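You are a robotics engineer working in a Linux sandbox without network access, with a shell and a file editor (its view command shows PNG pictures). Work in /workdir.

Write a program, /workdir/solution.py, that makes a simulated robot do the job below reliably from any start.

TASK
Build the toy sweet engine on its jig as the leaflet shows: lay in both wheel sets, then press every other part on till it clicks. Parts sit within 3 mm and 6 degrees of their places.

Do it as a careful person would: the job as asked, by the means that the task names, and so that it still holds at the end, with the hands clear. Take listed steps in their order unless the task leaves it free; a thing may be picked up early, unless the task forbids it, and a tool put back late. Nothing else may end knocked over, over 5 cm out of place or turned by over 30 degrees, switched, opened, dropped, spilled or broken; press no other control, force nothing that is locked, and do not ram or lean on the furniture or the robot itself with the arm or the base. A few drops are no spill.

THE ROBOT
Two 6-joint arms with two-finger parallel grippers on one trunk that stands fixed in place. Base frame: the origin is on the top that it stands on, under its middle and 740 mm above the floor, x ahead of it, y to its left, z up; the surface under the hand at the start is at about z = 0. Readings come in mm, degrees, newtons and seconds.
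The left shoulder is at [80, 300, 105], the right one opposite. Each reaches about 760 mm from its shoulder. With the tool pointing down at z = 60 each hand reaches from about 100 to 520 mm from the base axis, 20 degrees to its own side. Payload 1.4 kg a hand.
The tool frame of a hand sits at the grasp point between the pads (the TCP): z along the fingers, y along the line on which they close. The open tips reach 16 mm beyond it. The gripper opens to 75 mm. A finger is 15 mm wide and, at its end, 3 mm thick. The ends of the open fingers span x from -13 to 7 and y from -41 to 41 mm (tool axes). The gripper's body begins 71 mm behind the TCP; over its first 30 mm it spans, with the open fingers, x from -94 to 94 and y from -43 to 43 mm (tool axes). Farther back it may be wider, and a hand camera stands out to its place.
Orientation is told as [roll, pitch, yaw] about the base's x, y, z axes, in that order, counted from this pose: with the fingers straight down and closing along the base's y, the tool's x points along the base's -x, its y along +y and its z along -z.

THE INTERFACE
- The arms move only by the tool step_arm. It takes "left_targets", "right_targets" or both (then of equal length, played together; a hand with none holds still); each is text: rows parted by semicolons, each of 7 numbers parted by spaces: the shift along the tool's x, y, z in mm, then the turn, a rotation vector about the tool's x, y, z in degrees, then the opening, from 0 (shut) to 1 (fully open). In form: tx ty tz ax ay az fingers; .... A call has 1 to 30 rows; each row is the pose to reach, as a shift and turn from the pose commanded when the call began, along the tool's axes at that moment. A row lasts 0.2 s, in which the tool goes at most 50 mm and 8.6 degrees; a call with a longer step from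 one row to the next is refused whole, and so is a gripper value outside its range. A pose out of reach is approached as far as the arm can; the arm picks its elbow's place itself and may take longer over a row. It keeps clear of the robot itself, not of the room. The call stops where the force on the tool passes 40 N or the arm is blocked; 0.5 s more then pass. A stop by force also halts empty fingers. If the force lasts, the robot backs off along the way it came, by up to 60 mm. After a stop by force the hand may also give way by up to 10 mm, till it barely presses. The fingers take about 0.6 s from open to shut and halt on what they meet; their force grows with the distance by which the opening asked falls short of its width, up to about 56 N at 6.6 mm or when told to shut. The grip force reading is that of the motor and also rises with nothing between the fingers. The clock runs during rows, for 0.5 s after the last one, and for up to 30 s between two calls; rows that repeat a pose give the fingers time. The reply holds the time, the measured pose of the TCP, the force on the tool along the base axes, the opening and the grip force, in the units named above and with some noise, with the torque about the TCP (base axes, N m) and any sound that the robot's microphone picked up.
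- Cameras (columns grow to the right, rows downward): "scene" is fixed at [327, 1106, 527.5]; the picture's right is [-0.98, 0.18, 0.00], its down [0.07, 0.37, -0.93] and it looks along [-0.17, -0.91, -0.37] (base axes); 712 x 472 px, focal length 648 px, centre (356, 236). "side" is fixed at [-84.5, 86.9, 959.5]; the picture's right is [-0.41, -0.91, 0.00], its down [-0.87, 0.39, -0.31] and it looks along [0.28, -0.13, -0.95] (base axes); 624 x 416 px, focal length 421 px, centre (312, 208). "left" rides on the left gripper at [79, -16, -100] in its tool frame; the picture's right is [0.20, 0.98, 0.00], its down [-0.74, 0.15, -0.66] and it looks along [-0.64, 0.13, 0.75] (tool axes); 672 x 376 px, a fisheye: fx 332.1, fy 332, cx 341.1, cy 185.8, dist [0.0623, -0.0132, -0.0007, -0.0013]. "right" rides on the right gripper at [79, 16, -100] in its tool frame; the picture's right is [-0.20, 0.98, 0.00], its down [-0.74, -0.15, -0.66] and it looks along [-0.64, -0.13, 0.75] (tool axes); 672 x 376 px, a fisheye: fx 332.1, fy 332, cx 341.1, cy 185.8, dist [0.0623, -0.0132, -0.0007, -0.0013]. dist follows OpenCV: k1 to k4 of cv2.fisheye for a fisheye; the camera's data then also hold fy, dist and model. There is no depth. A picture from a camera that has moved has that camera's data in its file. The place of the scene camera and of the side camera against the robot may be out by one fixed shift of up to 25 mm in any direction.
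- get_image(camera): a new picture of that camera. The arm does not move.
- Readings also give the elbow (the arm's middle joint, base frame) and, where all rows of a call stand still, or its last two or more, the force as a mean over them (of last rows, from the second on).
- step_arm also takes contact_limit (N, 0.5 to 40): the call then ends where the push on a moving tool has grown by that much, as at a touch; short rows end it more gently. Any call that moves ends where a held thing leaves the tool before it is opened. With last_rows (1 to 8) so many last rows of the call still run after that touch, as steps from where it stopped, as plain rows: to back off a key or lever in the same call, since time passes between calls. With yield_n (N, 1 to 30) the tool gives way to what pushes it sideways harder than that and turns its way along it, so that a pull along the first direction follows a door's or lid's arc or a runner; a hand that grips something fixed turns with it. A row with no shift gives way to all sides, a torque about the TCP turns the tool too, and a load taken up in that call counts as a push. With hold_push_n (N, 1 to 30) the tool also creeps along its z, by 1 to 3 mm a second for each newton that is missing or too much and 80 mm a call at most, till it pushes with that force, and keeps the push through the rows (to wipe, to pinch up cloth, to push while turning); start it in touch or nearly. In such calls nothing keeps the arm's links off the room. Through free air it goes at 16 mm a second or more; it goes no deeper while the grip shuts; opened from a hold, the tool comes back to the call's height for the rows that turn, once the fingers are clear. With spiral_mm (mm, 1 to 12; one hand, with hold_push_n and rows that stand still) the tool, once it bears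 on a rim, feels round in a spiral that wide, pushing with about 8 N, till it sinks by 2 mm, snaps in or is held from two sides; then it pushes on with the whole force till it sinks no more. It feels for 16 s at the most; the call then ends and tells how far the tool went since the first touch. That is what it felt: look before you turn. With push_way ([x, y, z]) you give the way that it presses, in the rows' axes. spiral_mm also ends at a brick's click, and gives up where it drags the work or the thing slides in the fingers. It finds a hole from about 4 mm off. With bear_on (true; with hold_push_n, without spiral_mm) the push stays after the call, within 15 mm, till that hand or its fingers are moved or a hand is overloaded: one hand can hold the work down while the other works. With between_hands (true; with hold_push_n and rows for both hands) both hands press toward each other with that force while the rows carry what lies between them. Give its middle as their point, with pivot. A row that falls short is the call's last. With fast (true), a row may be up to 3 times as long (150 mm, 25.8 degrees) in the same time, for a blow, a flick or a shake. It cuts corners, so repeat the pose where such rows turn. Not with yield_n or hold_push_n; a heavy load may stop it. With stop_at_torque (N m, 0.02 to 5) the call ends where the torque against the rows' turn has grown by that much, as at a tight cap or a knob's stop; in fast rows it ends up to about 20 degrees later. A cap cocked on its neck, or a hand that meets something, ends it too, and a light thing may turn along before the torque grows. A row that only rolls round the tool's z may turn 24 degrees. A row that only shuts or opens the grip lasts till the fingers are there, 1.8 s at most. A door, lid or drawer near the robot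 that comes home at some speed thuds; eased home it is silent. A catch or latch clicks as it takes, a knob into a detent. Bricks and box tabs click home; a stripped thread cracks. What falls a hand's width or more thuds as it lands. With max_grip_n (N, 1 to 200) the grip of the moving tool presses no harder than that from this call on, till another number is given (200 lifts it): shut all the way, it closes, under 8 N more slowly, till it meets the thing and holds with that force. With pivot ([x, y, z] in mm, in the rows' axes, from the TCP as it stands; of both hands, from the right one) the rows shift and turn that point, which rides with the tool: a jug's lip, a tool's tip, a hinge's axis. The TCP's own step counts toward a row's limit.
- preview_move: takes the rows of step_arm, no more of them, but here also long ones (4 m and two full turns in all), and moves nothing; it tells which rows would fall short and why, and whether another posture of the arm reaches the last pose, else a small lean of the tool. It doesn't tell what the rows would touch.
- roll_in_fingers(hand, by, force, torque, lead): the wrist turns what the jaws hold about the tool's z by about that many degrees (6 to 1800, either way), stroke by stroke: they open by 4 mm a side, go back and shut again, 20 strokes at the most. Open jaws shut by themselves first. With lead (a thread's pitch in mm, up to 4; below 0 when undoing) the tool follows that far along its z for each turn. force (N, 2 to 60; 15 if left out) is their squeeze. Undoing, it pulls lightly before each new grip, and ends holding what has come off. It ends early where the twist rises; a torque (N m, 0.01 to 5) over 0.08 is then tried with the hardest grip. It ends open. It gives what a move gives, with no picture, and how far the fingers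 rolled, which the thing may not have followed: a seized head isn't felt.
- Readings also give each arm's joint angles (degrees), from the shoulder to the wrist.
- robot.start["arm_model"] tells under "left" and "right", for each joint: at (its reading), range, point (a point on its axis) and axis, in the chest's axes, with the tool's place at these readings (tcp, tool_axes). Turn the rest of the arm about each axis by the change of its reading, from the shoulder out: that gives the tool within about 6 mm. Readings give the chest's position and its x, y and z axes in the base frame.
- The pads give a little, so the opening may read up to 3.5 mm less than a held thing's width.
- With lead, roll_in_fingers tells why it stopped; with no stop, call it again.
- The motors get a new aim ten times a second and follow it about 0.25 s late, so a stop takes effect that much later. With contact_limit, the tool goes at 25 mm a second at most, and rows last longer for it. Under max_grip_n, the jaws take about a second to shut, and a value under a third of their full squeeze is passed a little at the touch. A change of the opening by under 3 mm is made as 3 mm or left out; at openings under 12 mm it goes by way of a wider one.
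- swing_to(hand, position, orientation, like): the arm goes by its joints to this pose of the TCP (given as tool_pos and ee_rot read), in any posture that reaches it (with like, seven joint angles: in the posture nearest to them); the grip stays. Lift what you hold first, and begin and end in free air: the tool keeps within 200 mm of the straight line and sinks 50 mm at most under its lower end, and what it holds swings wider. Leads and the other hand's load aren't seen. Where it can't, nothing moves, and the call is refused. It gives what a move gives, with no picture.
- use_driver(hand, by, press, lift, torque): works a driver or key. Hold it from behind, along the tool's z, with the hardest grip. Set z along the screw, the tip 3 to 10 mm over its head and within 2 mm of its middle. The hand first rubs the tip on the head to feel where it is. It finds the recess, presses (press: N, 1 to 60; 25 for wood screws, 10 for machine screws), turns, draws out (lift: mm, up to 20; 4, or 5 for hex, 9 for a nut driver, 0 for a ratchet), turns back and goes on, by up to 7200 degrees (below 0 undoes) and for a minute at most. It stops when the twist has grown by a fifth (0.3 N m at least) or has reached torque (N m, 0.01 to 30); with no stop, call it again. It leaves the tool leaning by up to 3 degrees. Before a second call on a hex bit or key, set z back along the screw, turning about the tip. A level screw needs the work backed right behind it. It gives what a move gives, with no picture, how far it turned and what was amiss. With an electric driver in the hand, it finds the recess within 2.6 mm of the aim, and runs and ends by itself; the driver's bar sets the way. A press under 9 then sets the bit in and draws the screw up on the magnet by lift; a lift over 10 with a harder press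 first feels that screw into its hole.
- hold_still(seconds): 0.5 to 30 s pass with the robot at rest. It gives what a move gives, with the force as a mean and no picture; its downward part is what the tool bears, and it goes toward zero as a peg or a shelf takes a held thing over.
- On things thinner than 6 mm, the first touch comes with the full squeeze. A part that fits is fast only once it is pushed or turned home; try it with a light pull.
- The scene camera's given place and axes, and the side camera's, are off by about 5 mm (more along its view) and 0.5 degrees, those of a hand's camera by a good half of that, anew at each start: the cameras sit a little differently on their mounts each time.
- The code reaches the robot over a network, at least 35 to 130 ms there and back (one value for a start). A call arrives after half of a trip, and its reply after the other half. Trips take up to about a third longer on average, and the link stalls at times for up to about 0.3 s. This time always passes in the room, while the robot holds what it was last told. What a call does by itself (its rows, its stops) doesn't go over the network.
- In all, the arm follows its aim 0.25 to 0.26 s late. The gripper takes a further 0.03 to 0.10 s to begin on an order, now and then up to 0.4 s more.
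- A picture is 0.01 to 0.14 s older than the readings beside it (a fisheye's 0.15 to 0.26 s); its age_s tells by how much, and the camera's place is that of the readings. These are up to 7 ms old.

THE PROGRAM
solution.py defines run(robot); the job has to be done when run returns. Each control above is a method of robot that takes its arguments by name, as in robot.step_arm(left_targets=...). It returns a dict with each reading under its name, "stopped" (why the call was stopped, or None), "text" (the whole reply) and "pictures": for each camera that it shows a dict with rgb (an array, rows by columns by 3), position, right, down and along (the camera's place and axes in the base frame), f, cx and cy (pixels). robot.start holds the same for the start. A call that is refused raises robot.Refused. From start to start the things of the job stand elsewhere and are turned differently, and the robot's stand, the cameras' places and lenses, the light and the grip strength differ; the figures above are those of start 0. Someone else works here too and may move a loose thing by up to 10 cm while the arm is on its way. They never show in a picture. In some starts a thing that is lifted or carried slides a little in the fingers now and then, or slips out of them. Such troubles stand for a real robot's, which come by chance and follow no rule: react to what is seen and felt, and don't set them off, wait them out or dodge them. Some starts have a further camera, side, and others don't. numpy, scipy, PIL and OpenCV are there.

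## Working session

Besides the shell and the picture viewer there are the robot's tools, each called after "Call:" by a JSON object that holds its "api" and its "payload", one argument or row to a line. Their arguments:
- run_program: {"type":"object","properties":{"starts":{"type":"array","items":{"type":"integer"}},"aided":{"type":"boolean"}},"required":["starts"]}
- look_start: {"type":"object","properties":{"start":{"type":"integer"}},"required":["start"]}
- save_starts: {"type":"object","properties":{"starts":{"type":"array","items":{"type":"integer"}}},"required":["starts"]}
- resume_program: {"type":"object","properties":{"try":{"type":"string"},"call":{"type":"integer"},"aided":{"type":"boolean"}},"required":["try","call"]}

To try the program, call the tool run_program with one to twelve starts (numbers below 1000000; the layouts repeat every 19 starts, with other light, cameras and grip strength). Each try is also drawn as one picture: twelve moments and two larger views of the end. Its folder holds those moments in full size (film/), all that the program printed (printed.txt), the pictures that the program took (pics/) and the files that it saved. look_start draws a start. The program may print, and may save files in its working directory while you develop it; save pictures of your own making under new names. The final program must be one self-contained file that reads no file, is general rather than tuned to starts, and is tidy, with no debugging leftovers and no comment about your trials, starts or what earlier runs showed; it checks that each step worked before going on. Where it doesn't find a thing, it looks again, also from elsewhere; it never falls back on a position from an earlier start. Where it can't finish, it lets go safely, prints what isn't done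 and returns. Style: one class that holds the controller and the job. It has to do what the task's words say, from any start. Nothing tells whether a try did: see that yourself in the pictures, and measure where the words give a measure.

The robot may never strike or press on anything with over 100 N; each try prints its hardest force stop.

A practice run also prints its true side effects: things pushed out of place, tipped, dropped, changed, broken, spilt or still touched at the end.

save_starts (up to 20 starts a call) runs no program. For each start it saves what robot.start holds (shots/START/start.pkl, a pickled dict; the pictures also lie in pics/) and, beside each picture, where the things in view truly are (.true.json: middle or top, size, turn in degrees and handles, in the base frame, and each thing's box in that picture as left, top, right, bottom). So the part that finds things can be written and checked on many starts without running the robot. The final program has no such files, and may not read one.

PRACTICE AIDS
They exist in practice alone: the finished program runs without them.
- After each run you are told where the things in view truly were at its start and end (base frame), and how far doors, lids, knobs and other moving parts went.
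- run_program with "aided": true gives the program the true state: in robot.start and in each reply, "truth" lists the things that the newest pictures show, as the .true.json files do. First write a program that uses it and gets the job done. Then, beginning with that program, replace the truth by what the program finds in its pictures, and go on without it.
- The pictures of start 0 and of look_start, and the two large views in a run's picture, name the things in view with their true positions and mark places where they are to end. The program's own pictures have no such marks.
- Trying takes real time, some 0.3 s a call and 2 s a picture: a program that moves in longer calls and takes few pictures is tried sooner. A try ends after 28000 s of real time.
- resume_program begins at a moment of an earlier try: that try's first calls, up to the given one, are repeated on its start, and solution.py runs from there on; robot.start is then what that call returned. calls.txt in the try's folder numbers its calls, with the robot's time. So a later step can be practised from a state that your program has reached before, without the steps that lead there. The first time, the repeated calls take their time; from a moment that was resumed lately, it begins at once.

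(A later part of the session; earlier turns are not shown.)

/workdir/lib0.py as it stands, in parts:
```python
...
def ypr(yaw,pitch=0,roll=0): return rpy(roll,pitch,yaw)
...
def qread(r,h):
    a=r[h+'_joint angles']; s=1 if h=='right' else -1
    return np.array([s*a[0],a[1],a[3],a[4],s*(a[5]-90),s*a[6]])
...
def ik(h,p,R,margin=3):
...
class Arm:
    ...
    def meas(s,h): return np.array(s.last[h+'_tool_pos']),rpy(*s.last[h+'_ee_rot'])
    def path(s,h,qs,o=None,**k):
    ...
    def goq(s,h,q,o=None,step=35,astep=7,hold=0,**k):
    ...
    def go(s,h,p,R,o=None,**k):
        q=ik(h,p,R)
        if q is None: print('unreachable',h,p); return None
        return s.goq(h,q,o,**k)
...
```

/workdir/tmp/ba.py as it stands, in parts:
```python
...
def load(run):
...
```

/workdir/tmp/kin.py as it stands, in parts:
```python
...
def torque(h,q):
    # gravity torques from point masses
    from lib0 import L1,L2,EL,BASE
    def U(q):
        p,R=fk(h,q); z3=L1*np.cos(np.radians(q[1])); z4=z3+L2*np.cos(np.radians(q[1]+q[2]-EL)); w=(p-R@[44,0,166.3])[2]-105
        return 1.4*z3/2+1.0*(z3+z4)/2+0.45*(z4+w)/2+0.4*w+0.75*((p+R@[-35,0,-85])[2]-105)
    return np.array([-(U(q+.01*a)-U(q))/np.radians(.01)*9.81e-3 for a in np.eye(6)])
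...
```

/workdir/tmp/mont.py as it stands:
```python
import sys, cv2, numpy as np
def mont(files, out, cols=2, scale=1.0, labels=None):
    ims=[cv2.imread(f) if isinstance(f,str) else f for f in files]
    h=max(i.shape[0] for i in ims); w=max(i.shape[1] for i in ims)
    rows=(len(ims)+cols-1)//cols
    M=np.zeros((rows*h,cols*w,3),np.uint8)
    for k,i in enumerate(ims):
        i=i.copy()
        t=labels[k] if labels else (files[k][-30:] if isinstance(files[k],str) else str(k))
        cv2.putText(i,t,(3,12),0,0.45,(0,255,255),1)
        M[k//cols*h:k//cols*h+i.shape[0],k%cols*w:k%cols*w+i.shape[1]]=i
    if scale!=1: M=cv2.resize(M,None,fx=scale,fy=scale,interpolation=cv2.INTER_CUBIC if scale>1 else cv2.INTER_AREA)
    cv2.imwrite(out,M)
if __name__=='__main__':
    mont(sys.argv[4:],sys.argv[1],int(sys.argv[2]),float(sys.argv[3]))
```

View /workdir/tmp/a.png

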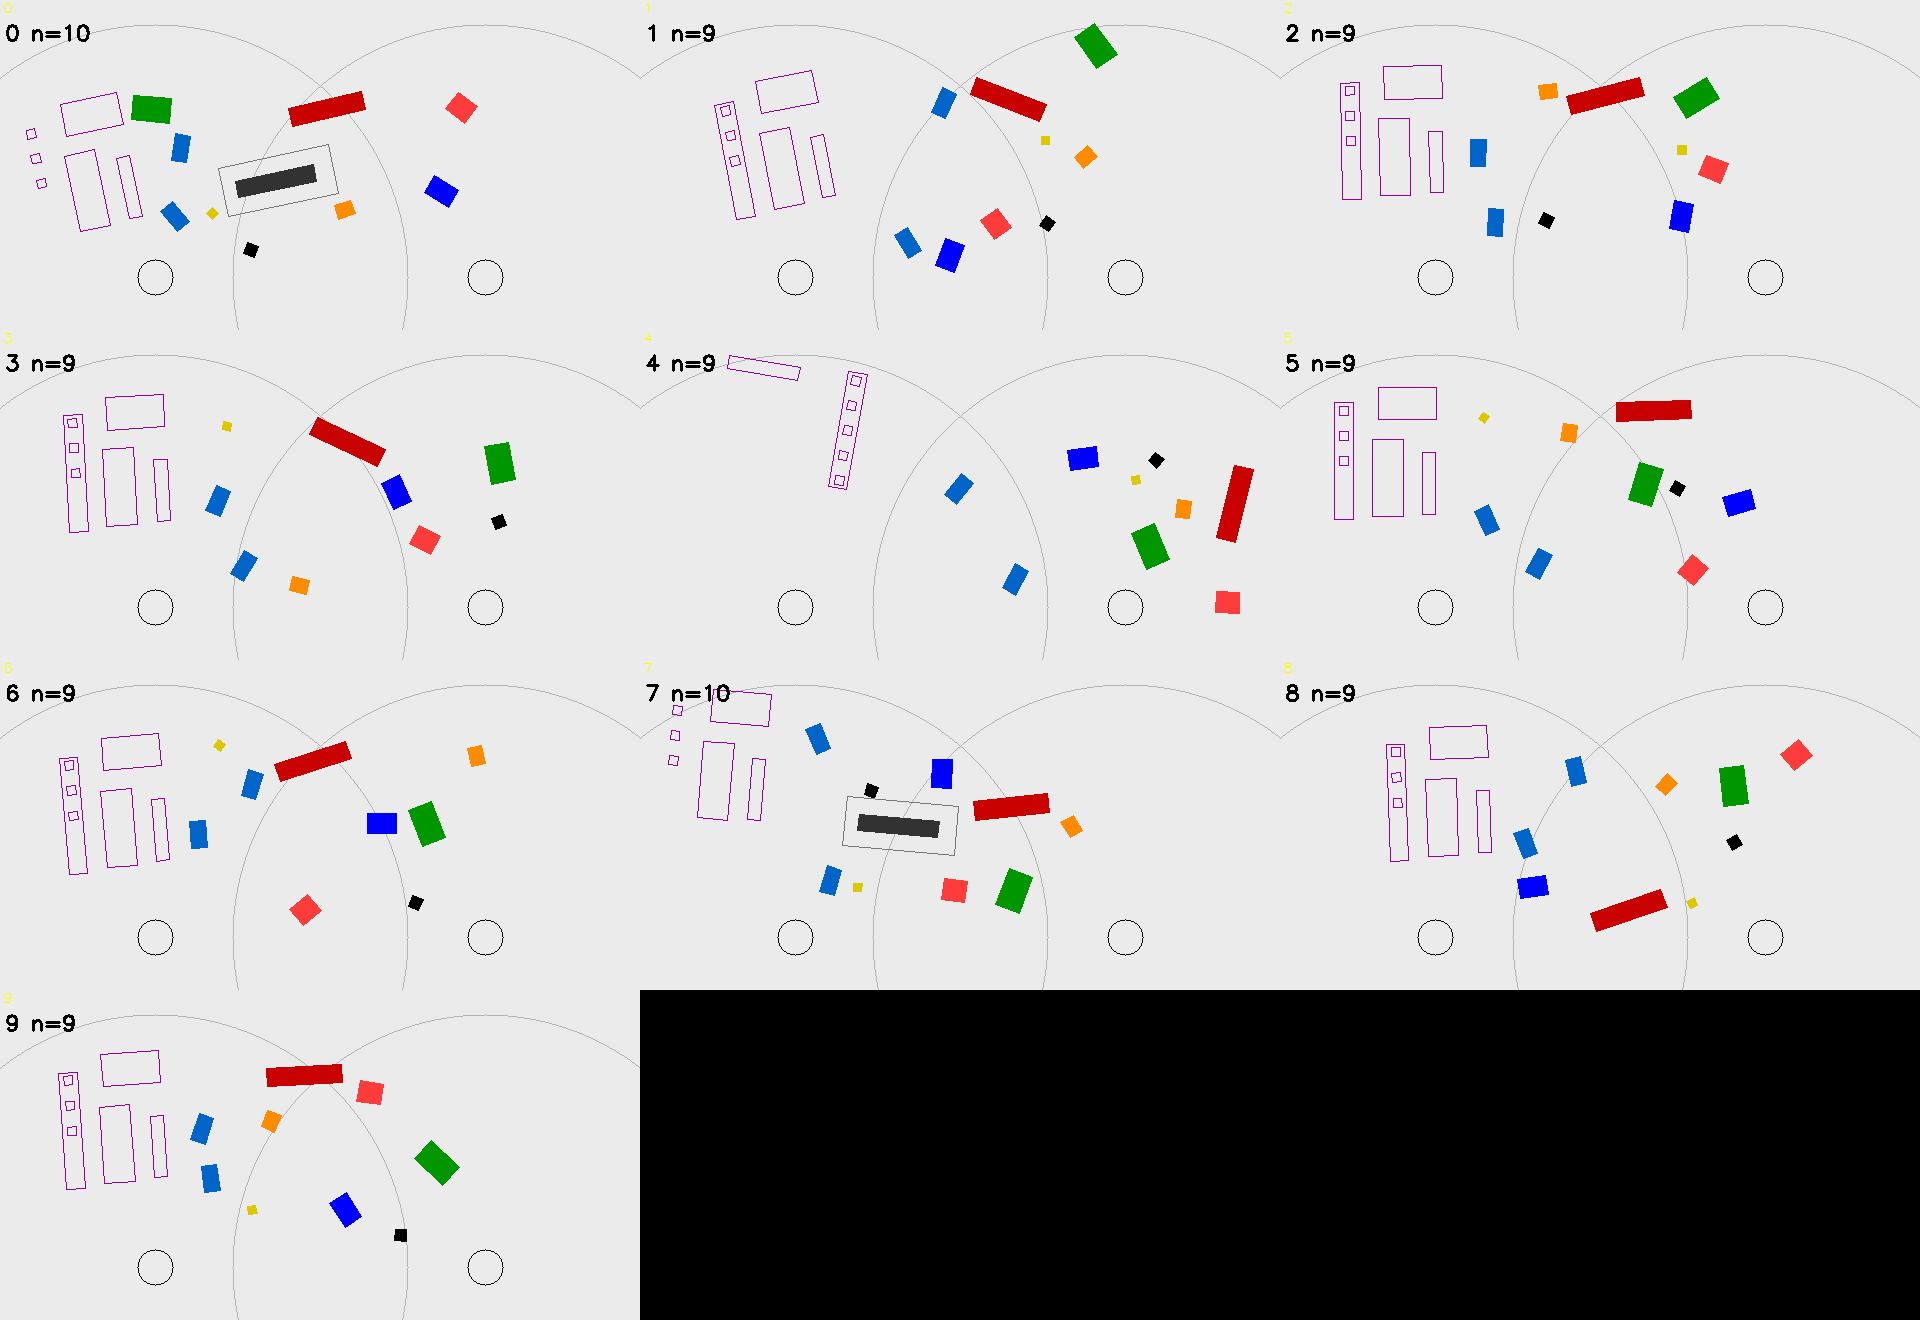

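View /workdir/tmp/b.png

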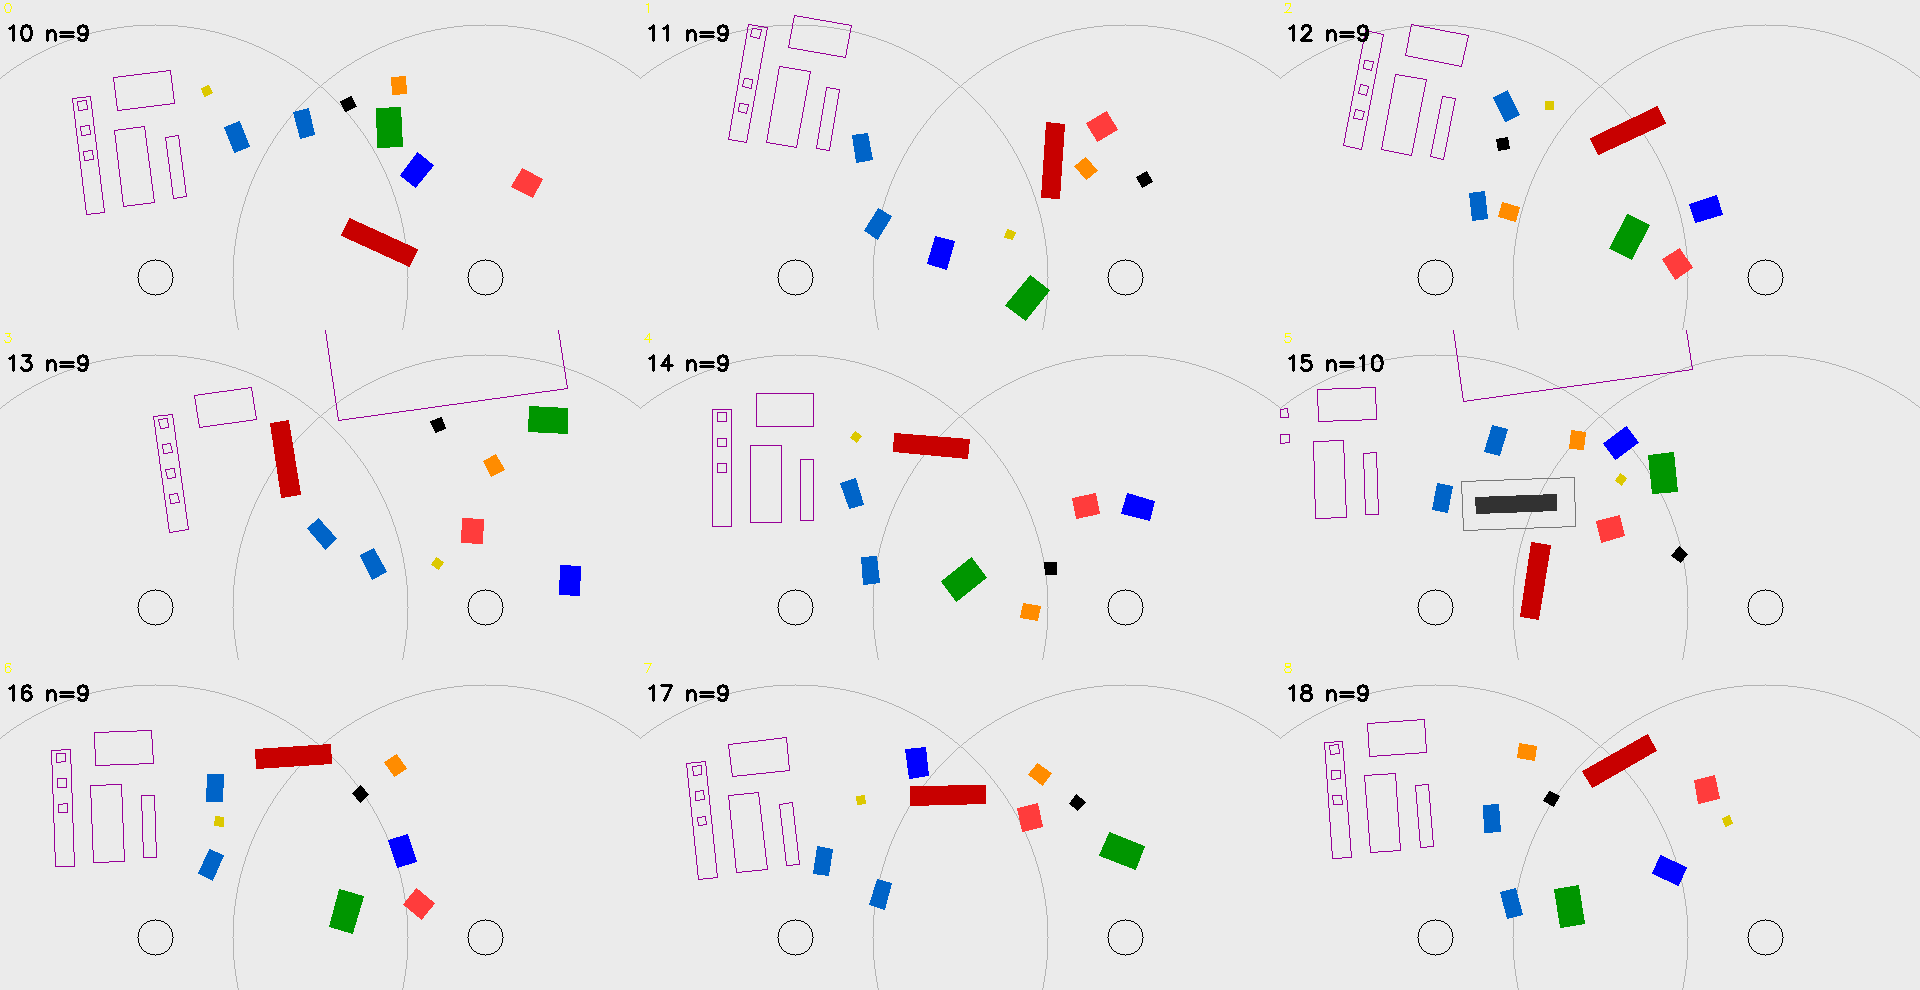

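```bash
cd /workdir && cat > tmp/t5.py <<'E'
import sys; sys.path[:0]=['/workdir','/workdir/tmp']
from lib0 import *
np.set_printoptions(suppress=True,linewidth=220,precision=1)
A=pickle.load(open('runs/005_start10/log.pkl','rb'))
mv=[e for e in A if e[0]=='move']
S=mv[-150:]
for j in range(6):
    s=S[25*j:25*j+25]; q0=s[-1][2][-1]
    print(j,'cmd',np.array([e[2][-1][j]-q0[j] for e in s])); print('  rd ',np.array([qread(e[3],'right')[j]-q0[j] for e in s]))
print(S[0][3]['text'])
# lag vs direction
from kin import torque
X={j:[] for j in range(6)}; prev={}
for e in mv[:-150]:
    h=e[1]; q=e[2][-1]
    if h in prev and not e[3]['stopped']:
        d=q-prev[h]; t=torque(h,q)
        for j in range(6):
            if abs(d[j])>4: X[j].append((np.sign(d[j]),t[j],qread(e[3],h)[j]-q[j],h=='left'))
    prev[h]=q
for j in range(6):
  for l in(0,1):
    x=np.array(X[j]); x=x[x[:,3]==l]; B=np.c_[x[:,0],x[:,1],np.ones(len(x))]; c=np.linalg.lstsq(B,x[:,2],rcond=None)[0]; print(j,l,len(x),np.round(c,2).tolist(),(x[:,2]-B@c).std().round(2), x[:,1].min().round(1),x[:,1].max().round(1))
p=[e for e in A if e[0]=='pic' and e[2]=='right'][10][3]
print({k:(v if k!='rgb' else 0) for k,v in p['pictures']['right'].items()}, p.keys())
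E
sed -i 's/^S,D=pickle.load.*$//' tmp/kin.py; python3 tmp/t5.py; python3 -c "import mujoco" ; python3 -c "import matplotlib"; python3 -c "import numpy,scipy,cv2;print(numpy.__version__,scipy.__version__,cv2.__version__)"
```

```text
0 cmd [ 0.4  0.8  1.2  1.6  2.   2.4  2.8  3.2  2.8  2.4  2.   1.6  1.2  0.8  0.4  0.  -0.4 -0.8 -1.2 -1.6 -2.  -2.4 -2.8 -3.2  0. ]
  rd  [-0.2  0.2  0.7  1.1  1.5  1.9  2.3  2.7  2.7  2.5  2.4  2.3  1.9  1.4  1.   0.6  0.3 -0.3 -0.8 -1.1 -1.4 -1.9 -2.3 -2.6 -0.5]
1 cmd [ 0.4  0.8  1.2  1.6  2.   2.4  2.8  3.2  2.8  2.4  2.   1.6  1.2  0.8  0.4  0.  -0.4 -0.8 -1.2 -1.6 -2.  -2.4 -2.8 -3.2  0. ]
  rd  [-0.7  0.1  0.2  1.   1.1  1.2  1.5  2.3  2.3  2.3  2.3  2.2  2.2  2.2  2.2  1.7  1.2  0.7  0.3  0.  -0.2 -1.  -1.2 -1.7 -1.2]
2 cmd [ 0.4  0.8  1.2  1.6  2.   2.4  2.8  3.2  2.8  2.4  2.   1.6  1.2  0.8  0.4  0.  -0.4 -0.8 -1.2 -1.6 -2.  -2.4 -2.8 -3.2  0. ]
  rd  [-0.4 -0.   0.3  0.9  1.2  2.   2.   2.2  2.2  2.2  2.2  2.2  2.1  1.7  1.4  0.5  0.3 -0.1 -0.2 -0.6 -1.  -1.7 -1.7 -2.4 -0.9]
3 cmd [ 0.4  0.8  1.2  1.6  2.   2.4  2.8  3.2  2.8  2.4  2.   1.6  1.2  0.8  0.4  0.  -0.4 -0.8 -1.2 -1.6 -2.  -2.4 -2.8 -3.2  0. ]
  rd  [-0.1  0.3  0.6  1.   1.4  1.8  2.1  2.5  2.5  2.5  2.4  2.3  2.1  2.   1.5  1.   0.5  0.2 -0.3 -0.4 -0.9 -1.4 -1.6 -2.  -0.8]
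4 cmd [ 0.4  0.8  1.2  1.6  2.   2.4  2.8  3.2  2.8  2.4  2.   1.6  1.2  0.8  0.4  0.  -0.4 -0.8 -1.2 -1.6 -2.  -2.4 -2.8 -3.2  0. ]
  rd  [-0.2  0.   0.2  0.9  1.2  1.4  2.   2.2  2.3  2.2  2.1  2.   2.   1.7  1.1  1.   0.5  0.  -0.5 -0.6 -1.1 -1.5 -2.1 -2.1 -1. ]
5 cmd [ 0.4  0.8  1.2  1.6  2.   2.4  2.8  3.2  2.8  2.4  2.   1.6  1.2  0.8  0.4  0.  -0.4 -0.8 -1.2 -1.6 -2.  -2.4 -2.8 -3.2  0. ]
  rd  [-0.3  0.1  0.4  0.8  1.2  1.7  2.1  2.5  2.5  2.5  2.5  2.4  2.4  2.   1.6  1.1  0.7  0.2 -0.2 -0.6 -0.9 -1.2 -1.7 -2.1 -1. ]
time_s: 165.1
left_tool_pos: [370.6, 355.9, 127.8]
left_ee_rot: [0.5, -8.7, 10.4]
left_force: [2.1, -0.8, -3.1]
left_ft_torque: [0.03, -0.06, 0.12]
left_finger_gap: 75.1
left_gripper_force: 0.0
left_joint angles: [-9.9, 11.1, 0.0, 90.9, 69.3, 90.5, 0.4]
left_elbow: [130.1, 311.9, 364.1]
right_tool_pos: [305.1, -146.2, 107.7]
right_ee_rot: [0.8, -2.2, 30.6]
right_force: [0.8, -1.6, 3.1]
right_ft_torque: [0.05, -0.04, 0.05]
right_finger_gap: 75.1
right_gripper_force: 0.0
right_joint angles: [31.5, 11.4, 0.0, 95.6, 70.8, 89.2, 0.9]
right_elbow: [122.1, -262.1, 364.0]
right joints allow a turn about the tool's z of: [120.0, -120.0]
chest position: [-0.0, 0.2, 104.7]
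chest axes: [[1.0, 0.0, 0.0], [0.0, 1.0, 0.0], [0.0, 0.0, 1.0]]
0 0 26 [-0.42, 0.0, 0.08] 0.17 -0.0 -0.0
0 1 19 [-0.38, 0.0, -0.09] 0.18 -0.0 -0.0
1 0 21 [-1.12, 0.05, -0.42] 0.34 0.1 9.5
1 1 17 [-1.11, 0.03, -0.28] 0.33 3.0 11.6
2 0 25 [-1.02, -0.22, 1.37] 0.18 4.6 5.7
2 1 15 [-0.95, -0.33, 2.01] 0.24 4.8 5.8
3 0 19 [-0.84, 0.63, -0.12] 0.17 -0.3 0.6
3 1 15 [-1.02, 0.12, 0.16] 0.28 -0.3 0.6
4 0 21 [-0.83, 1.83, -0.0] 0.13 -0.3 0.3
4 1 17 [-0.76, 1.62, -0.03] 0.15 -0.2 0.2
5 0 26 [-1.42, -819.22, 0.08] 0.4 -0.0 0.0
5 1 20 [-1.08, -107.94, -0.09] 0.32 -0.0 0.0
{'position': array([ 249.9, -277.5,  104.2]), 'right': array([-0.83,  0.54,  0.12]), 'down': array([0.25, 0.17, 0.95]), 'along': array([ 0.49,  0.83, -0.27]), 'f': 332.1, 'cx': 341.1, 'cy': 185.8, 'fy': 332.0, 'dist': array([ 0.06, -0.01, -0.  , -0.  ]), 'model': 'fisheye', 'age_s': 0.169, 'rgb': 0} dict_keys(['stopped', 'text', 'taken', 'truth', 'pictures'])
2.3.5 1.16.1 4.12.0Traceback (most recent call last):
  File "<string>", line 1, in <module>
    import matplotlib
ModuleNotFoundError: No module named 'matplotlib'
```

```bash
cd /workdir
cat > tmp/exp1.py <<'E'

def run(robot):
    np.set_printoptions(suppress=True,linewidth=220,precision=2)
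    a=Arm(robot); a.verbose=False; rng=np.random.default_rng(0); out=[]
    home={'left':np.array([10,10,90,70,0,0.]),'right':np.array([-10,10,90,70,0,0.])}
    for h in('left','right'): a.goq(h,home[h])
    h='right'; F=np.array([.42,1.1,1.,.9,.8,1.1])
    def rd():
        p,R=a.meas(h); return ik(h,p,R,0)
    def rep(tag,p,R):
        pm,Rm=a.meas(h); e=np.r_[pm-p,Rot.from_matrix(Rm@R.T).as_rotvec(degrees=True)]; out.append((tag,e,rd()-ik(h,p,R,0))); return e
    for P,yaw in(([240,-20,70],80),([260,-250,110],85)):
        R=ypr(yaw,0); P=np.array(P,float)
        a.go(h,P+[0,0,30],R,0.4)
        # A: repeated swings with all joints moving one way
        for tag,n in(('swing2',2),('swing4',4)):
            q=ik(h,P,R); up=ik(h,P+[0,0,20],R)-q; sg=np.where(up>=0,1,-1); up=sg*np.maximum(np.abs(up),1.0); b=np.zeros(6)
            print(tag,'up',up)
            for i in range(8):
                g=q-sg*F+b; s=up+2*sg*F
                a.path(h,[g+s,g+s]+[g+up*k/n for k in range(n-1,-1,-1)]+[g]); e=rep(tag,P,R); print(tag,e,out[-1][2]); b-=out[-1][2]*(0.8 if i<2 else 0.0 if i>3 else .5)
        # B: dither
        for tag,N in(('dither10',10),('dither20',20)):
            b=np.zeros(6)
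            for i in range(6):
                g=q+b
                a.path(h,[g+F*(-1)**k*2.2*(1-k/N) for k in range(N)]+[g,g]); e=rep(tag,P,R); print(tag,e,out[-1][2]); b-=out[-1][2]*(0.8 if i<2 else 0.0 if i>3 else .5)
        # C: pulses
        for tag,amp in(('pulse',1.0),('pulse1.5',1.5)):
          for t in range(3):
            P2=P+rng.uniform(-2,2,3); q=ik(h,P2,R)
            for i in range(4):
                qn=rd(); d=q-qn; g=q+b+np.sign(d)*F*amp*(np.abs(d)>0.08)
                a.path(h,[g,g,q+b,q+b] if amp==1 else [g,q+b,q+b]); e=rep(tag,P2,R); print(tag,t,e,out[-1][2])
        # creep
        for i in range(3):
            a.last=robot.hold_still(seconds=2); print('still',rep('still',P2,R))
        # E: slow straight descent with feed-forward
        for rowlen in (0.5,2):
            q=ik(h,P,R); up=ik(h,P+[0,0,20],R)-q; sg=np.where(up>=0,1,-1); up=sg*np.maximum(np.abs(up),1.0); g=q-sg*F+b
            a.path(h,[g+up+2*sg*F]*2+[g+up*k/2 for k in (1,0,0)]); print('start',rep('d',P,R))
            for z in (4,8,12):
                a.path(h,[ik(h,P-[0,0,z-4+k],R)-sg*F+b for k in np.arange(rowlen,4.01,rowlen)]); print('desc',rowlen,z,rep('d',P-[0,0,z],R))
        a.goq(h,home[h])
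    pickle.dump(out,open('out.pkl','wb'))
E
cat lib0.py tmp/exp1.py > solution.py
```

```text
(no output)
```

Call:
{"api": "run_program", "payload": {
  "starts": [9],
  "aided": true
}}

```text
start 9: the program crashed; ended at 34 s after 20 calls; force stops 0; side effects: none; picture: runs/006_start9/film.png
truly, at the start (base frame, mm): wheel set middle [221.0, 199.0, 14.0], turned -82.0 degrees; wheel set middle [311.0, 214.0, 14.0], turned -108.0 degrees; engine deck middle [408.0, 28.0, 8.0], turned 93.0 degrees; sweet-filled boiler middle [249.0, -213.0, 15.0], turned -133.0 degrees; engine cab middle [164.0, -47.0, 16.0], turned 123.0 degrees; cab roof middle [377.0, -91.0, 7.0], turned 81.0 degrees; coal bunker middle [325.0, 89.0, 11.0], turned 67.0 degrees; engine chimney middle [118.0, -147.0, 9.0], turned -2.0 degrees; steam dome middle [164.0, 123.0, 8.0], turned -172.0 degrees; hopper lid middle [421.0, 344.0, 15.0], turned -86.0 degrees; straw magazine middle [279.0, 293.0, 32.0], turned 4.0 degrees; spill pan middle [283.0, 369.0, 9.0], turned 4.0 degrees; filling nozzle middle [399.0, 458.0, 20.0], turned -86.0 degrees; filling nozzle middle [353.0, 454.0, 20.0], turned -86.0 degrees; filling nozzle middle [307.0, 451.0, 20.0], turned -86.0 degrees; nozzle drying block middle [307.0, 451.0, 12.0], turned 4.0 degrees
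truly, at the end (base frame, mm): wheel set middle [221.0, 199.0, 14.0], turned -82.0 degrees; wheel set middle [311.0, 214.0, 14.0], turned -108.0 degrees; engine deck middle [408.0, 28.0, 8.0], turned 93.0 degrees; sweet-filled boiler middle [249.0, -213.0, 15.0], turned -133.0 degrees; engine cab middle [164.0, -47.0, 16.0], turned 123.0 degrees; cab roof middle [377.0, -91.0, 7.0], turned 81.0 degrees; coal bunker middle [325.0, 89.0, 11.0], turned 67.0 degrees; engine chimney middle [118.0, -147.0, 9.0], turned -2.0 degrees; steam dome middle [164.0, 123.0, 8.0], turned -172.0 degrees; engine chassis middle [255.0, 27.0, 24.0], turned -86.0 degrees; hopper lid middle [421.0, 344.0, 15.0], turned -86.0 degrees; filling nozzle middle [353.0, 454.0, 20.0], turned -86.0 degrees; straw magazine middle [279.0, 293.0, 32.0], turned 4.0 degrees; spill pan middle [283.0, 369.0, 9.0], turned 4.0 degrees; filling nozzle middle [399.0, 458.0, 20.0], turned -86.0 degrees; filling nozzle middle [307.0, 451.0, 20.0], turned -86.0 degrees
swing2 up [ 1.   -1.   -3.87  4.37  1.    1.  ]
swing2 [ 1.1  -1.7  -1.   -0.34  0.36  0.5 ] [-0.28  0.26 -0.06  0.29 -0.14 -0.78]
swing2 [-0.4   1.4   0.3   0.26 -0.25 -0.1 ] [ 0.19 -0.11  0.04 -0.28  0.09  0.29]
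swing2 [-1.2   0.4  -1.6  -0.13 -0.18  0.1 ] [ 0.3   0.02  0.36 -0.35  0.22  0.2 ]
swing2 [ 0.5   0.1   0.    0.1  -0.02 -0.1 ] [-0.08 -0.01 -0.   -0.08 -0.03  0.02]
swing2 [-3.3   0.7   0.1   0.02  0.1   0.  ] [ 0.45 -0.2   0.26 -0.03 -0.09  0.45]
swing2 [-2.6   0.3   0.8   0.1  -0.02  0.  ] [ 0.35 -0.35  0.29 -0.04 -0.03  0.35]
swing2 [-1.9   0.    1.1   0.02  0.1   0.1 ] [ 0.22 -0.22  0.06  0.19 -0.09  0.12]
swing2 [ 1.4   2.3  -2.1   0.02  0.1   0.3 ] [-0.02  0.68 -0.49 -0.16 -0.09 -0.32]
swing4 up [ 1.   -1.   -3.87  4.37  1.    1.  ]
swing4 [ 0.5   0.2  -1.5  -0.21 -0.06  0.5 ] [ 0.08  0.26  0.01 -0.12  0.16 -0.42]
swing4 [-0.3   0.5   1.4   0.49 -0.09 -0.1 ] [-0.01 -0.43  0.2  -0.24 -0.17  0.09]
swing4 [-0.3  -1.1  -0.8  -0.36  0.27  0.2 ] [-0.04  0.19 -0.02  0.27 -0.05 -0.24]
swing4 [ 0.7  -0.2   1.3   0.16 -0.23  0.2 ] [-0.03 -0.26  0.03 -0.03  0.12 -0.23]
swing4 [-0.8  -0.8  -1.3  -0.18  0.13  0.1 ] [ 0.04  0.01  0.32 -0.11 -0.02 -0.06]
swing4 [-0.4   0.2  -1.4   0.1  -0.02 -0.1 ] [ 0.04 -0.04  0.37 -0.42 -0.03  0.14]
swing4 [ 0.7   0.5   0.5   0.1  -0.02 -0.2 ] [-0.09  0.08 -0.25  0.07 -0.03  0.11]
swing4 [ 0.9  -0.2  -0.4   0.23  0.16 -0.1 ] [-0.26 -0.03  0.11 -0.19 -0.26 -0.16]
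Traceback (most recent call last):
  File "solution.py", line 111, in run
    a.path(h,[g+F*(-1)**k*2.2*(1-k/N) for k in range(N)]+[g,g]); e=rep(tag,P,R); print(tag,e,out[-1][2]); b-=out[-1][2]*(0.8 if i<2 else 0.0 if i>3 else .5)
    ~~~~~~^^^^^^^^^^^^^^^^^^^^^^^^^^^^^^^^^^^^^^^^^^^^^^^^^^^^^
  File "solution.py", line 42, in path
    r=s.robot.step_arm(**{h+'_targets':';'.join(rows)},**k)
Refused: row 2 steps farther than a row can; nothing moved
```

```bash
cd /workdir && python3 - <<'E'
s=open('tmp/exp1.py').read()
s=s.replace("(('swing2',2),('swing4',4))","(('swing8',8),)")
s=s.replace("(('dither10',10),('dither20',20))","(('dither10',10),('dither24',24))").replace("2.2*(1-k/N) for k in range(N)]+[g,g])","1.8*(1-k/N) for k in range(N)]+[g,g],fast=True)")
open('tmp/exp1.py','w').write(s)
E
cat lib0.py tmp/exp1.py > solution.py
```

```text
(no output)
```

Call:
{"api": "run_program", "payload": {
  "starts": [9]
}}

```text
start 9: the program crashed; ended at 128 s after 55 calls; force stops 0; side effects: none; picture: runs/007_start9/film.png
truly, at the start (base frame, mm): wheel set middle [221.0, 199.0, 14.0], turned -82.0 degrees; wheel set middle [311.0, 214.0, 14.0], turned -108.0 degrees; engine deck middle [408.0, 28.0, 8.0], turned 93.0 degrees; sweet-filled boiler middle [249.0, -213.0, 15.0], turned -133.0 degrees; engine cab middle [164.0, -47.0, 16.0], turned 123.0 degrees; cab roof middle [377.0, -91.0, 7.0], turned 81.0 degrees; coal bunker middle [325.0, 89.0, 11.0], turned 67.0 degrees; engine chimney middle [118.0, -147.0, 9.0], turned -2.0 degrees; steam dome middle [164.0, 123.0, 8.0], turned -172.0 degrees; hopper lid middle [421.0, 344.0, 15.0], turned -86.0 degrees; straw magazine middle [279.0, 293.0, 32.0], turned 4.0 degrees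; spill pan middle [283.0, 369.0, 9.0], turned 4.0 degrees; filling nozzle middle [399.0, 458.0, 20.0], turned -86.0 degrees; filling nozzle middle [353.0, 454.0, 20.0], turned -86.0 degrees; filling nozzle middle [307.0, 451.0, 20.0], turned -86.0 degrees; nozzle drying block middle [307.0, 451.0, 12.0], turned 4.0 degrees
truly, at the end (base frame, mm): wheel set middle [221.0, 199.0, 14.0], turned -82.0 degrees; wheel set middle [311.0, 214.0, 14.0], turned -108.0 degrees; engine deck middle [408.0, 28.0, 8.0], turned 93.0 degrees; sweet-filled boiler middle [249.0, -213.0, 15.0], turned -133.0 degrees; engine cab middle [164.0, -47.0, 16.0], turned 123.0 degrees; cab roof middle [377.0, -91.0, 7.0], turned 81.0 degrees; coal bunker middle [325.0, 89.0, 11.0], turned 67.0 degrees; engine chimney middle [118.0, -147.0, 9.0], turned -2.0 degrees; steam dome middle [164.0, 123.0, 8.0], turned -172.0 degrees; engine chassis middle [255.0, 27.0, 24.0], turned -86.0 degrees; hopper lid middle [421.0, 344.0, 15.0], turned -86.0 degrees; filling nozzle middle [353.0, 454.0, 20.0], turned -86.0 degrees; straw magazine middle [279.0, 293.0, 32.0], turned 4.0 degrees; spill pan middle [283.0, 369.0, 9.0], turned 4.0 degrees; filling nozzle middle [399.0, 458.0, 20.0], turned -86.0 degrees; filling nozzle middle [307.0, 451.0, 20.0], turned -86.0 degrees
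3  0.05]
pulse 2 [ 0.27 -0.12 -0.17  0.2  -0.03  0.4 ] [-0.03 -0.19  0.27 -0.27 -0.07 -0.43]
pulse 2 [ 0.17 -0.12 -0.07  0.2  -0.03 -0.1 ] [-0.07 -0.18  0.23 -0.24 -0.07  0.03]
pulse 2 [ 0.27 -0.12 -0.07  0.2  -0.03 -0.1 ] [-0.09 -0.16  0.22 -0.24 -0.07  0.01]
pulse 2 [-0.03 -0.02 -0.07  0.2  -0.03 -0.1 ] [-0.04 -0.18  0.24 -0.25 -0.07  0.06]
pulse1.5 0 [ 0.26  0.54  1.59  0.46 -0.28  0.3 ] [ 0.05 -0.45  0.19 -0.28  0.01 -0.25]
pulse1.5 0 [-0.04  0.94  0.19  0.28 -0.15 -0.  ] [ 0.07 -0.13  0.09 -0.28 -0.01  0.07]
pulse1.5 0 [-0.34  0.34 -0.51  0.1  -0.02 -0.1 ] [ 0.04 -0.04  0.16 -0.21 -0.03  0.14]
pulse1.5 0 [ 0.16  0.24 -0.51  0.1  -0.02  0.5 ] [ 0.04 -0.04  0.16 -0.21 -0.04 -0.46]
pulse1.5 1 [ 0.57  0.07 -4.62 -0.36  0.27 -0.  ] [-0.09  0.66  0.2  -0.41 -0.05 -0.09]
pulse1.5 1 [ 0.67 -0.33 -3.92 -0.28  0.15 -0.2 ] [-0.13  0.46  0.3  -0.45  0.01  0.07]
pulse1.5 1 [ 0.57 -0.43 -3.92 -0.26  0.25 -0.2 ] [-0.17  0.46  0.3  -0.41 -0.08  0.03]
pulse1.5 1 [ 0.37 -0.43 -3.82 -0.36  0.27 -0.1 ] [-0.12  0.52  0.21 -0.29 -0.05 -0.01]
pulse1.5 2 [ 0.4  -1.65 -2.37 -0.28  0.15 -0.2 ] [-0.2   0.12  0.43 -0.23  0.01  0.  ]
pulse1.5 2 [-0.5  -1.15 -2.37 -0.28  0.15 -0.  ] [-0.02  0.1   0.45 -0.24  0.01 -0.02]
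pulse1.5 2 [ 0.2  -1.35 -2.37 -0.28  0.15 -0.1 ] [-0.14  0.15  0.38 -0.22  0.01 -0.04]
pulse1.5 2 [-0.1  -1.35 -2.27 -0.28  0.15 -0.  ] [-0.09  0.11  0.42 -0.21  0.01 -0.09]
still [-0.1  -1.35 -2.27 -0.28  0.15 -0.  ]
still [-0.1  -1.35 -2.27 -0.28  0.15 -0.  ]
still [-0.1  -1.25 -2.27 -0.28  0.15 -0.  ]
start [-0.6  -1.2   0.5   0.21  0.06  0.2 ]
desc 0.5 4 [ 1.4   1.8   0.1   0.49 -0.09  0.3 ]
desc 0.5 8 [ 2.    1.2  -0.1   0.51  0.01  0.3 ]
desc 0.5 12 [ 1.7   1.3  -0.8   0.41  0.03  0.3 ]
Traceback (most recent call last):
  File "solution.py", line 125, in run
    a.path(h,[g+up+2*sg*F]*2+[g+up*k/2 for k in (1,0,0)]); print('start',rep('d',P,R))
    ~~~~~~^^^^^^^^^^^^^^^^^^^^^^^^^^^^^^^^^^^^^^^^^^^^^^^
  File "solution.py", line 42, in path
    r=s.robot.step_arm(**{h+'_targets':';'.join(rows)},**k)
Refused: row 1 steps farther than a row can; nothing moved
```

```bash
cd /workdir && head -45 runs/007_start9/printed.txt; head -5 runs/007_start9/calls.txt
```

```text
swing8 up [ 1.   -1.   -3.87  4.37  1.    1.  ]
swing8 [ 1.7  -0.5   0.4   0.2  -0.03  0.5 ] [-0.24 -0.13  0.05 -0.11 -0.07 -0.74]
swing8 [-1.4   1.7  -1.1  -0.1   0.02 -0.1 ] [ 0.32  0.3  -0.16 -0.05  0.03  0.42]
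swing8 [-1.5  -0.7  -0.2  -0.03 -0.2  -0.  ] [ 0.23 -0.36  0.55 -0.26  0.19  0.23]
swing8 [ 0.1   0.2  -0.5   0.13  0.18  0.2 ] [-0.07  0.03  0.06 -0.11 -0.22 -0.27]
swing8 [ 0.8   0.4   1.   -0.12 -0.08  0.1 ] [-0.01  0.19 -0.48  0.35  0.13 -0.11]
swing8 [ 1.6   0.7   0.4   0.28 -0.15  0.2 ] [-0.14 -0.01 -0.12 -0.18 -0.01 -0.34]
swing8 [ 1.2   0.8   0.4  -0.02 -0.1   0.2 ] [-0.03  0.23 -0.42  0.15  0.09 -0.23]
swing8 [0.8 0.8 0.  0.  0.  0.1] [-0.03  0.24 -0.34  0.1   0.   -0.13]
dither10 [-1.3  -2.   -3.2  -0.75  0.34 -0.  ] [0.06 0.37 0.36 0.09 0.09 0.06]
dither10 [-1.   -2.2  -3.1  -0.75  0.34  0.1 ] [ 0.01  0.35  0.36  0.11  0.09 -0.08]
dither10 [ 2.5   3.6   3.3   0.56 -0.3  -0.1 ] [-0.07  0.27 -1.24  0.34 -0.02  0.03]
dither10 [-0.4   0.2   0.6   0.08 -0.12 -0.2 ] [ 0.07 -0.14  0.04 -0.03  0.06  0.27]
dither10 [ 0.6   0.3   0.3   0.18 -0.13 -0.2 ] [-0.07 -0.09  0.02 -0.15  0.03  0.13]
dither10 [-0.7  -1.4  -2.1  -0.2   0.03  0.1 ] [ 0.03 -0.1   0.66 -0.37  0.07 -0.07]
dither24 [ 0.1   0.6   0.6   0.08 -0.12  0.2 ] [ 0.08 -0.03 -0.12  0.02  0.06 -0.12]
dither24 [-1.2  -2.   -1.2  -0.47  0.19 -0.1 ] [0.03 0.01 0.35 0.14 0.08 0.13]
dither24 [ 0.6   1.8   2.4   0.26 -0.25 -0.  ] [ 0.1   0.   -0.61  0.25  0.09  0.1 ]
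dither24 [-0.8  -1.6  -1.1  -0.38  0.17 -0.2 ] [-0.02  0.04  0.26  0.1   0.04  0.18]
dither24 [ 0.4  -0.6  -1.7  -0.1   0.02 -0.1 ] [-0.1   0.08  0.29 -0.28  0.03  0.01]
dither24 [ 0.1  0.5 -0.1  0.   0.   0.2] [ 0.05  0.1  -0.12  0.02  0.   -0.15]
pulse 0 [ 0.75  2.32  1.54  0.26 -0.25  0.1 ] [ 0.13  0.14 -0.6   0.11  0.08  0.03]
pulse 0 [ 1.05  2.52  1.34  0.46 -0.28 -0.  ] [ 0.06  0.04 -0.45 -0.13  0.01  0.06]
pulse 0 [-0.15 -0.08 -0.46 -0.08  0.12 -0.  ] [-0.01  0.11 -0.03  0.05 -0.06 -0.01]
pulse 0 [-0.25  0.12 -0.46 -0.08  0.12 -0.  ] [ 0.02  0.13 -0.06  0.06 -0.06  0.02]
pulse 1 [ 0.93 -1.05 -2.75 -0.08  0.12 -0.2 ] [-0.25  0.12  0.47 -0.47 -0.06 -0.05]
pulse 1 [ 0.73 -1.05 -2.75 -0.08  0.12 -0.1 ] [-0.22  0.1   0.51 -0.48 -0.06 -0.12]
pulse 1 [ 0.43 -1.15 -2.65 -0.08  0.12 -0.2 ] [-0.19  0.05  0.56 -0.48 -0.06  0.01]
pulse 1 [ 0.83 -1.25 -1.35 -0.18  0.13 -0.3 ] [-0.25  0.12  0.17 -0.07 -0.03  0.05]
pulse 2 [ 0.27 -0.12 -0.17  0.2  -0.03  0.4 ] [-0.03 -0.19  0.27 -0.27 -0.07 -0.43]
pulse 2 [ 0.17 -0.12 -0.07  0.2  -0.03 -0.1 ] [-0.07 -0.18  0.23 -0.24 -0.07  0.03]
pulse 2 [ 0.27 -0.12 -0.07  0.2  -0.03 -0.1 ] [-0.09 -0.16  0.22 -0.24 -0.07  0.01]
pulse 2 [-0.03 -0.02 -0.07  0.2  -0.03 -0.1 ] [-0.04 -0.18  0.24 -0.25 -0.07  0.06]
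pulse1.5 0 [ 0.26  0.54  1.59  0.46 -0.28  0.3 ] [ 0.05 -0.45  0.19 -0.28  0.01 -0.25]
pulse1.5 0 [-0.04  0.94  0.19  0.28 -0.15 -0.  ] [ 0.07 -0.13  0.09 -0.28 -0.01  0.07]
pulse1.5 0 [-0.34  0.34 -0.51  0.1  -0.02 -0.1 ] [ 0.04 -0.04  0.16 -0.21 -0.03  0.14]
pulse1.5 0 [ 0.16  0.24 -0.51  0.1  -0.02  0.5 ] [ 0.04 -0.04  0.16 -0.21 -0.04 -0.46]
pulse1.5 1 [ 0.57  0.07 -4.62 -0.36  0.27 -0.  ] [-0.09  0.66  0.2  -0.41 -0.05 -0.09]
pulse1.5 1 [ 0.67 -0.33 -3.92 -0.28  0.15 -0.2 ] [-0.13  0.46  0.3  -0.45  0.01  0.07]
pulse1.5 1 [ 0.57 -0.43 -3.92 -0.26  0.25 -0.2 ] [-0.17  0.46  0.3  -0.41 -0.08  0.03]
pulse1.5 1 [ 0.37 -0.43 -3.82 -0.36  0.27 -0.1 ] [-0.12  0.52  0.21 -0.29 -0.05 -0.01]
pulse1.5 2 [ 0.4  -1.65 -2.37 -0.28  0.15 -0.2 ] [-0.2   0.12  0.43 -0.23  0.01  0.  ]
pulse1.5 2 [-0.5  -1.15 -2.37 -0.28  0.15 -0.  ] [-0.02  0.1   0.45 -0.24  0.01 -0.02]
pulse1.5 2 [ 0.2  -1.35 -2.37 -0.28  0.15 -0.1 ] [-0.14  0.15  0.38 -0.22  0.01 -0.04]
pulse1.5 2 [-0.1  -1.35 -2.27 -0.28  0.15 -0.  ] [-0.09  0.11  0.42 -0.21  0.01 -0.09]
1 1.2 s step_arm
2 2.4 s step_arm
3 5.7 s step_arm
4 8.5 s step_arm
5 11.3 s step_arm
```

```bash
cd /workdir
python3 - <<'E'
import sys; sys.path[:0]=['/workdir','/workdir/tmp']
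import pickle,cv2,numpy as np
from mont import mont
A=pickle.load(open('runs/005_start10/log.pkl','rb'))
P=[e[3]['pictures'][e[2]]['rgb'][:,:,::-1] for e in A if e[0]=='pic' and e[1]=='finger']
ims=[P[0],P[4],P[10]]
for s in (1,2,3,4,5,7,8,11,13):
    r=pickle.load(open(f'shots/{s}/start.pkl','rb')); ims.append(r['pictures']['left' if s%2 else 'right']['rgb'][:,:,::-1])
mont([np.ascontiguousarray(i) for i in ims],'tmp/a.png',3,.9)
E
```

```text
(no output)
```

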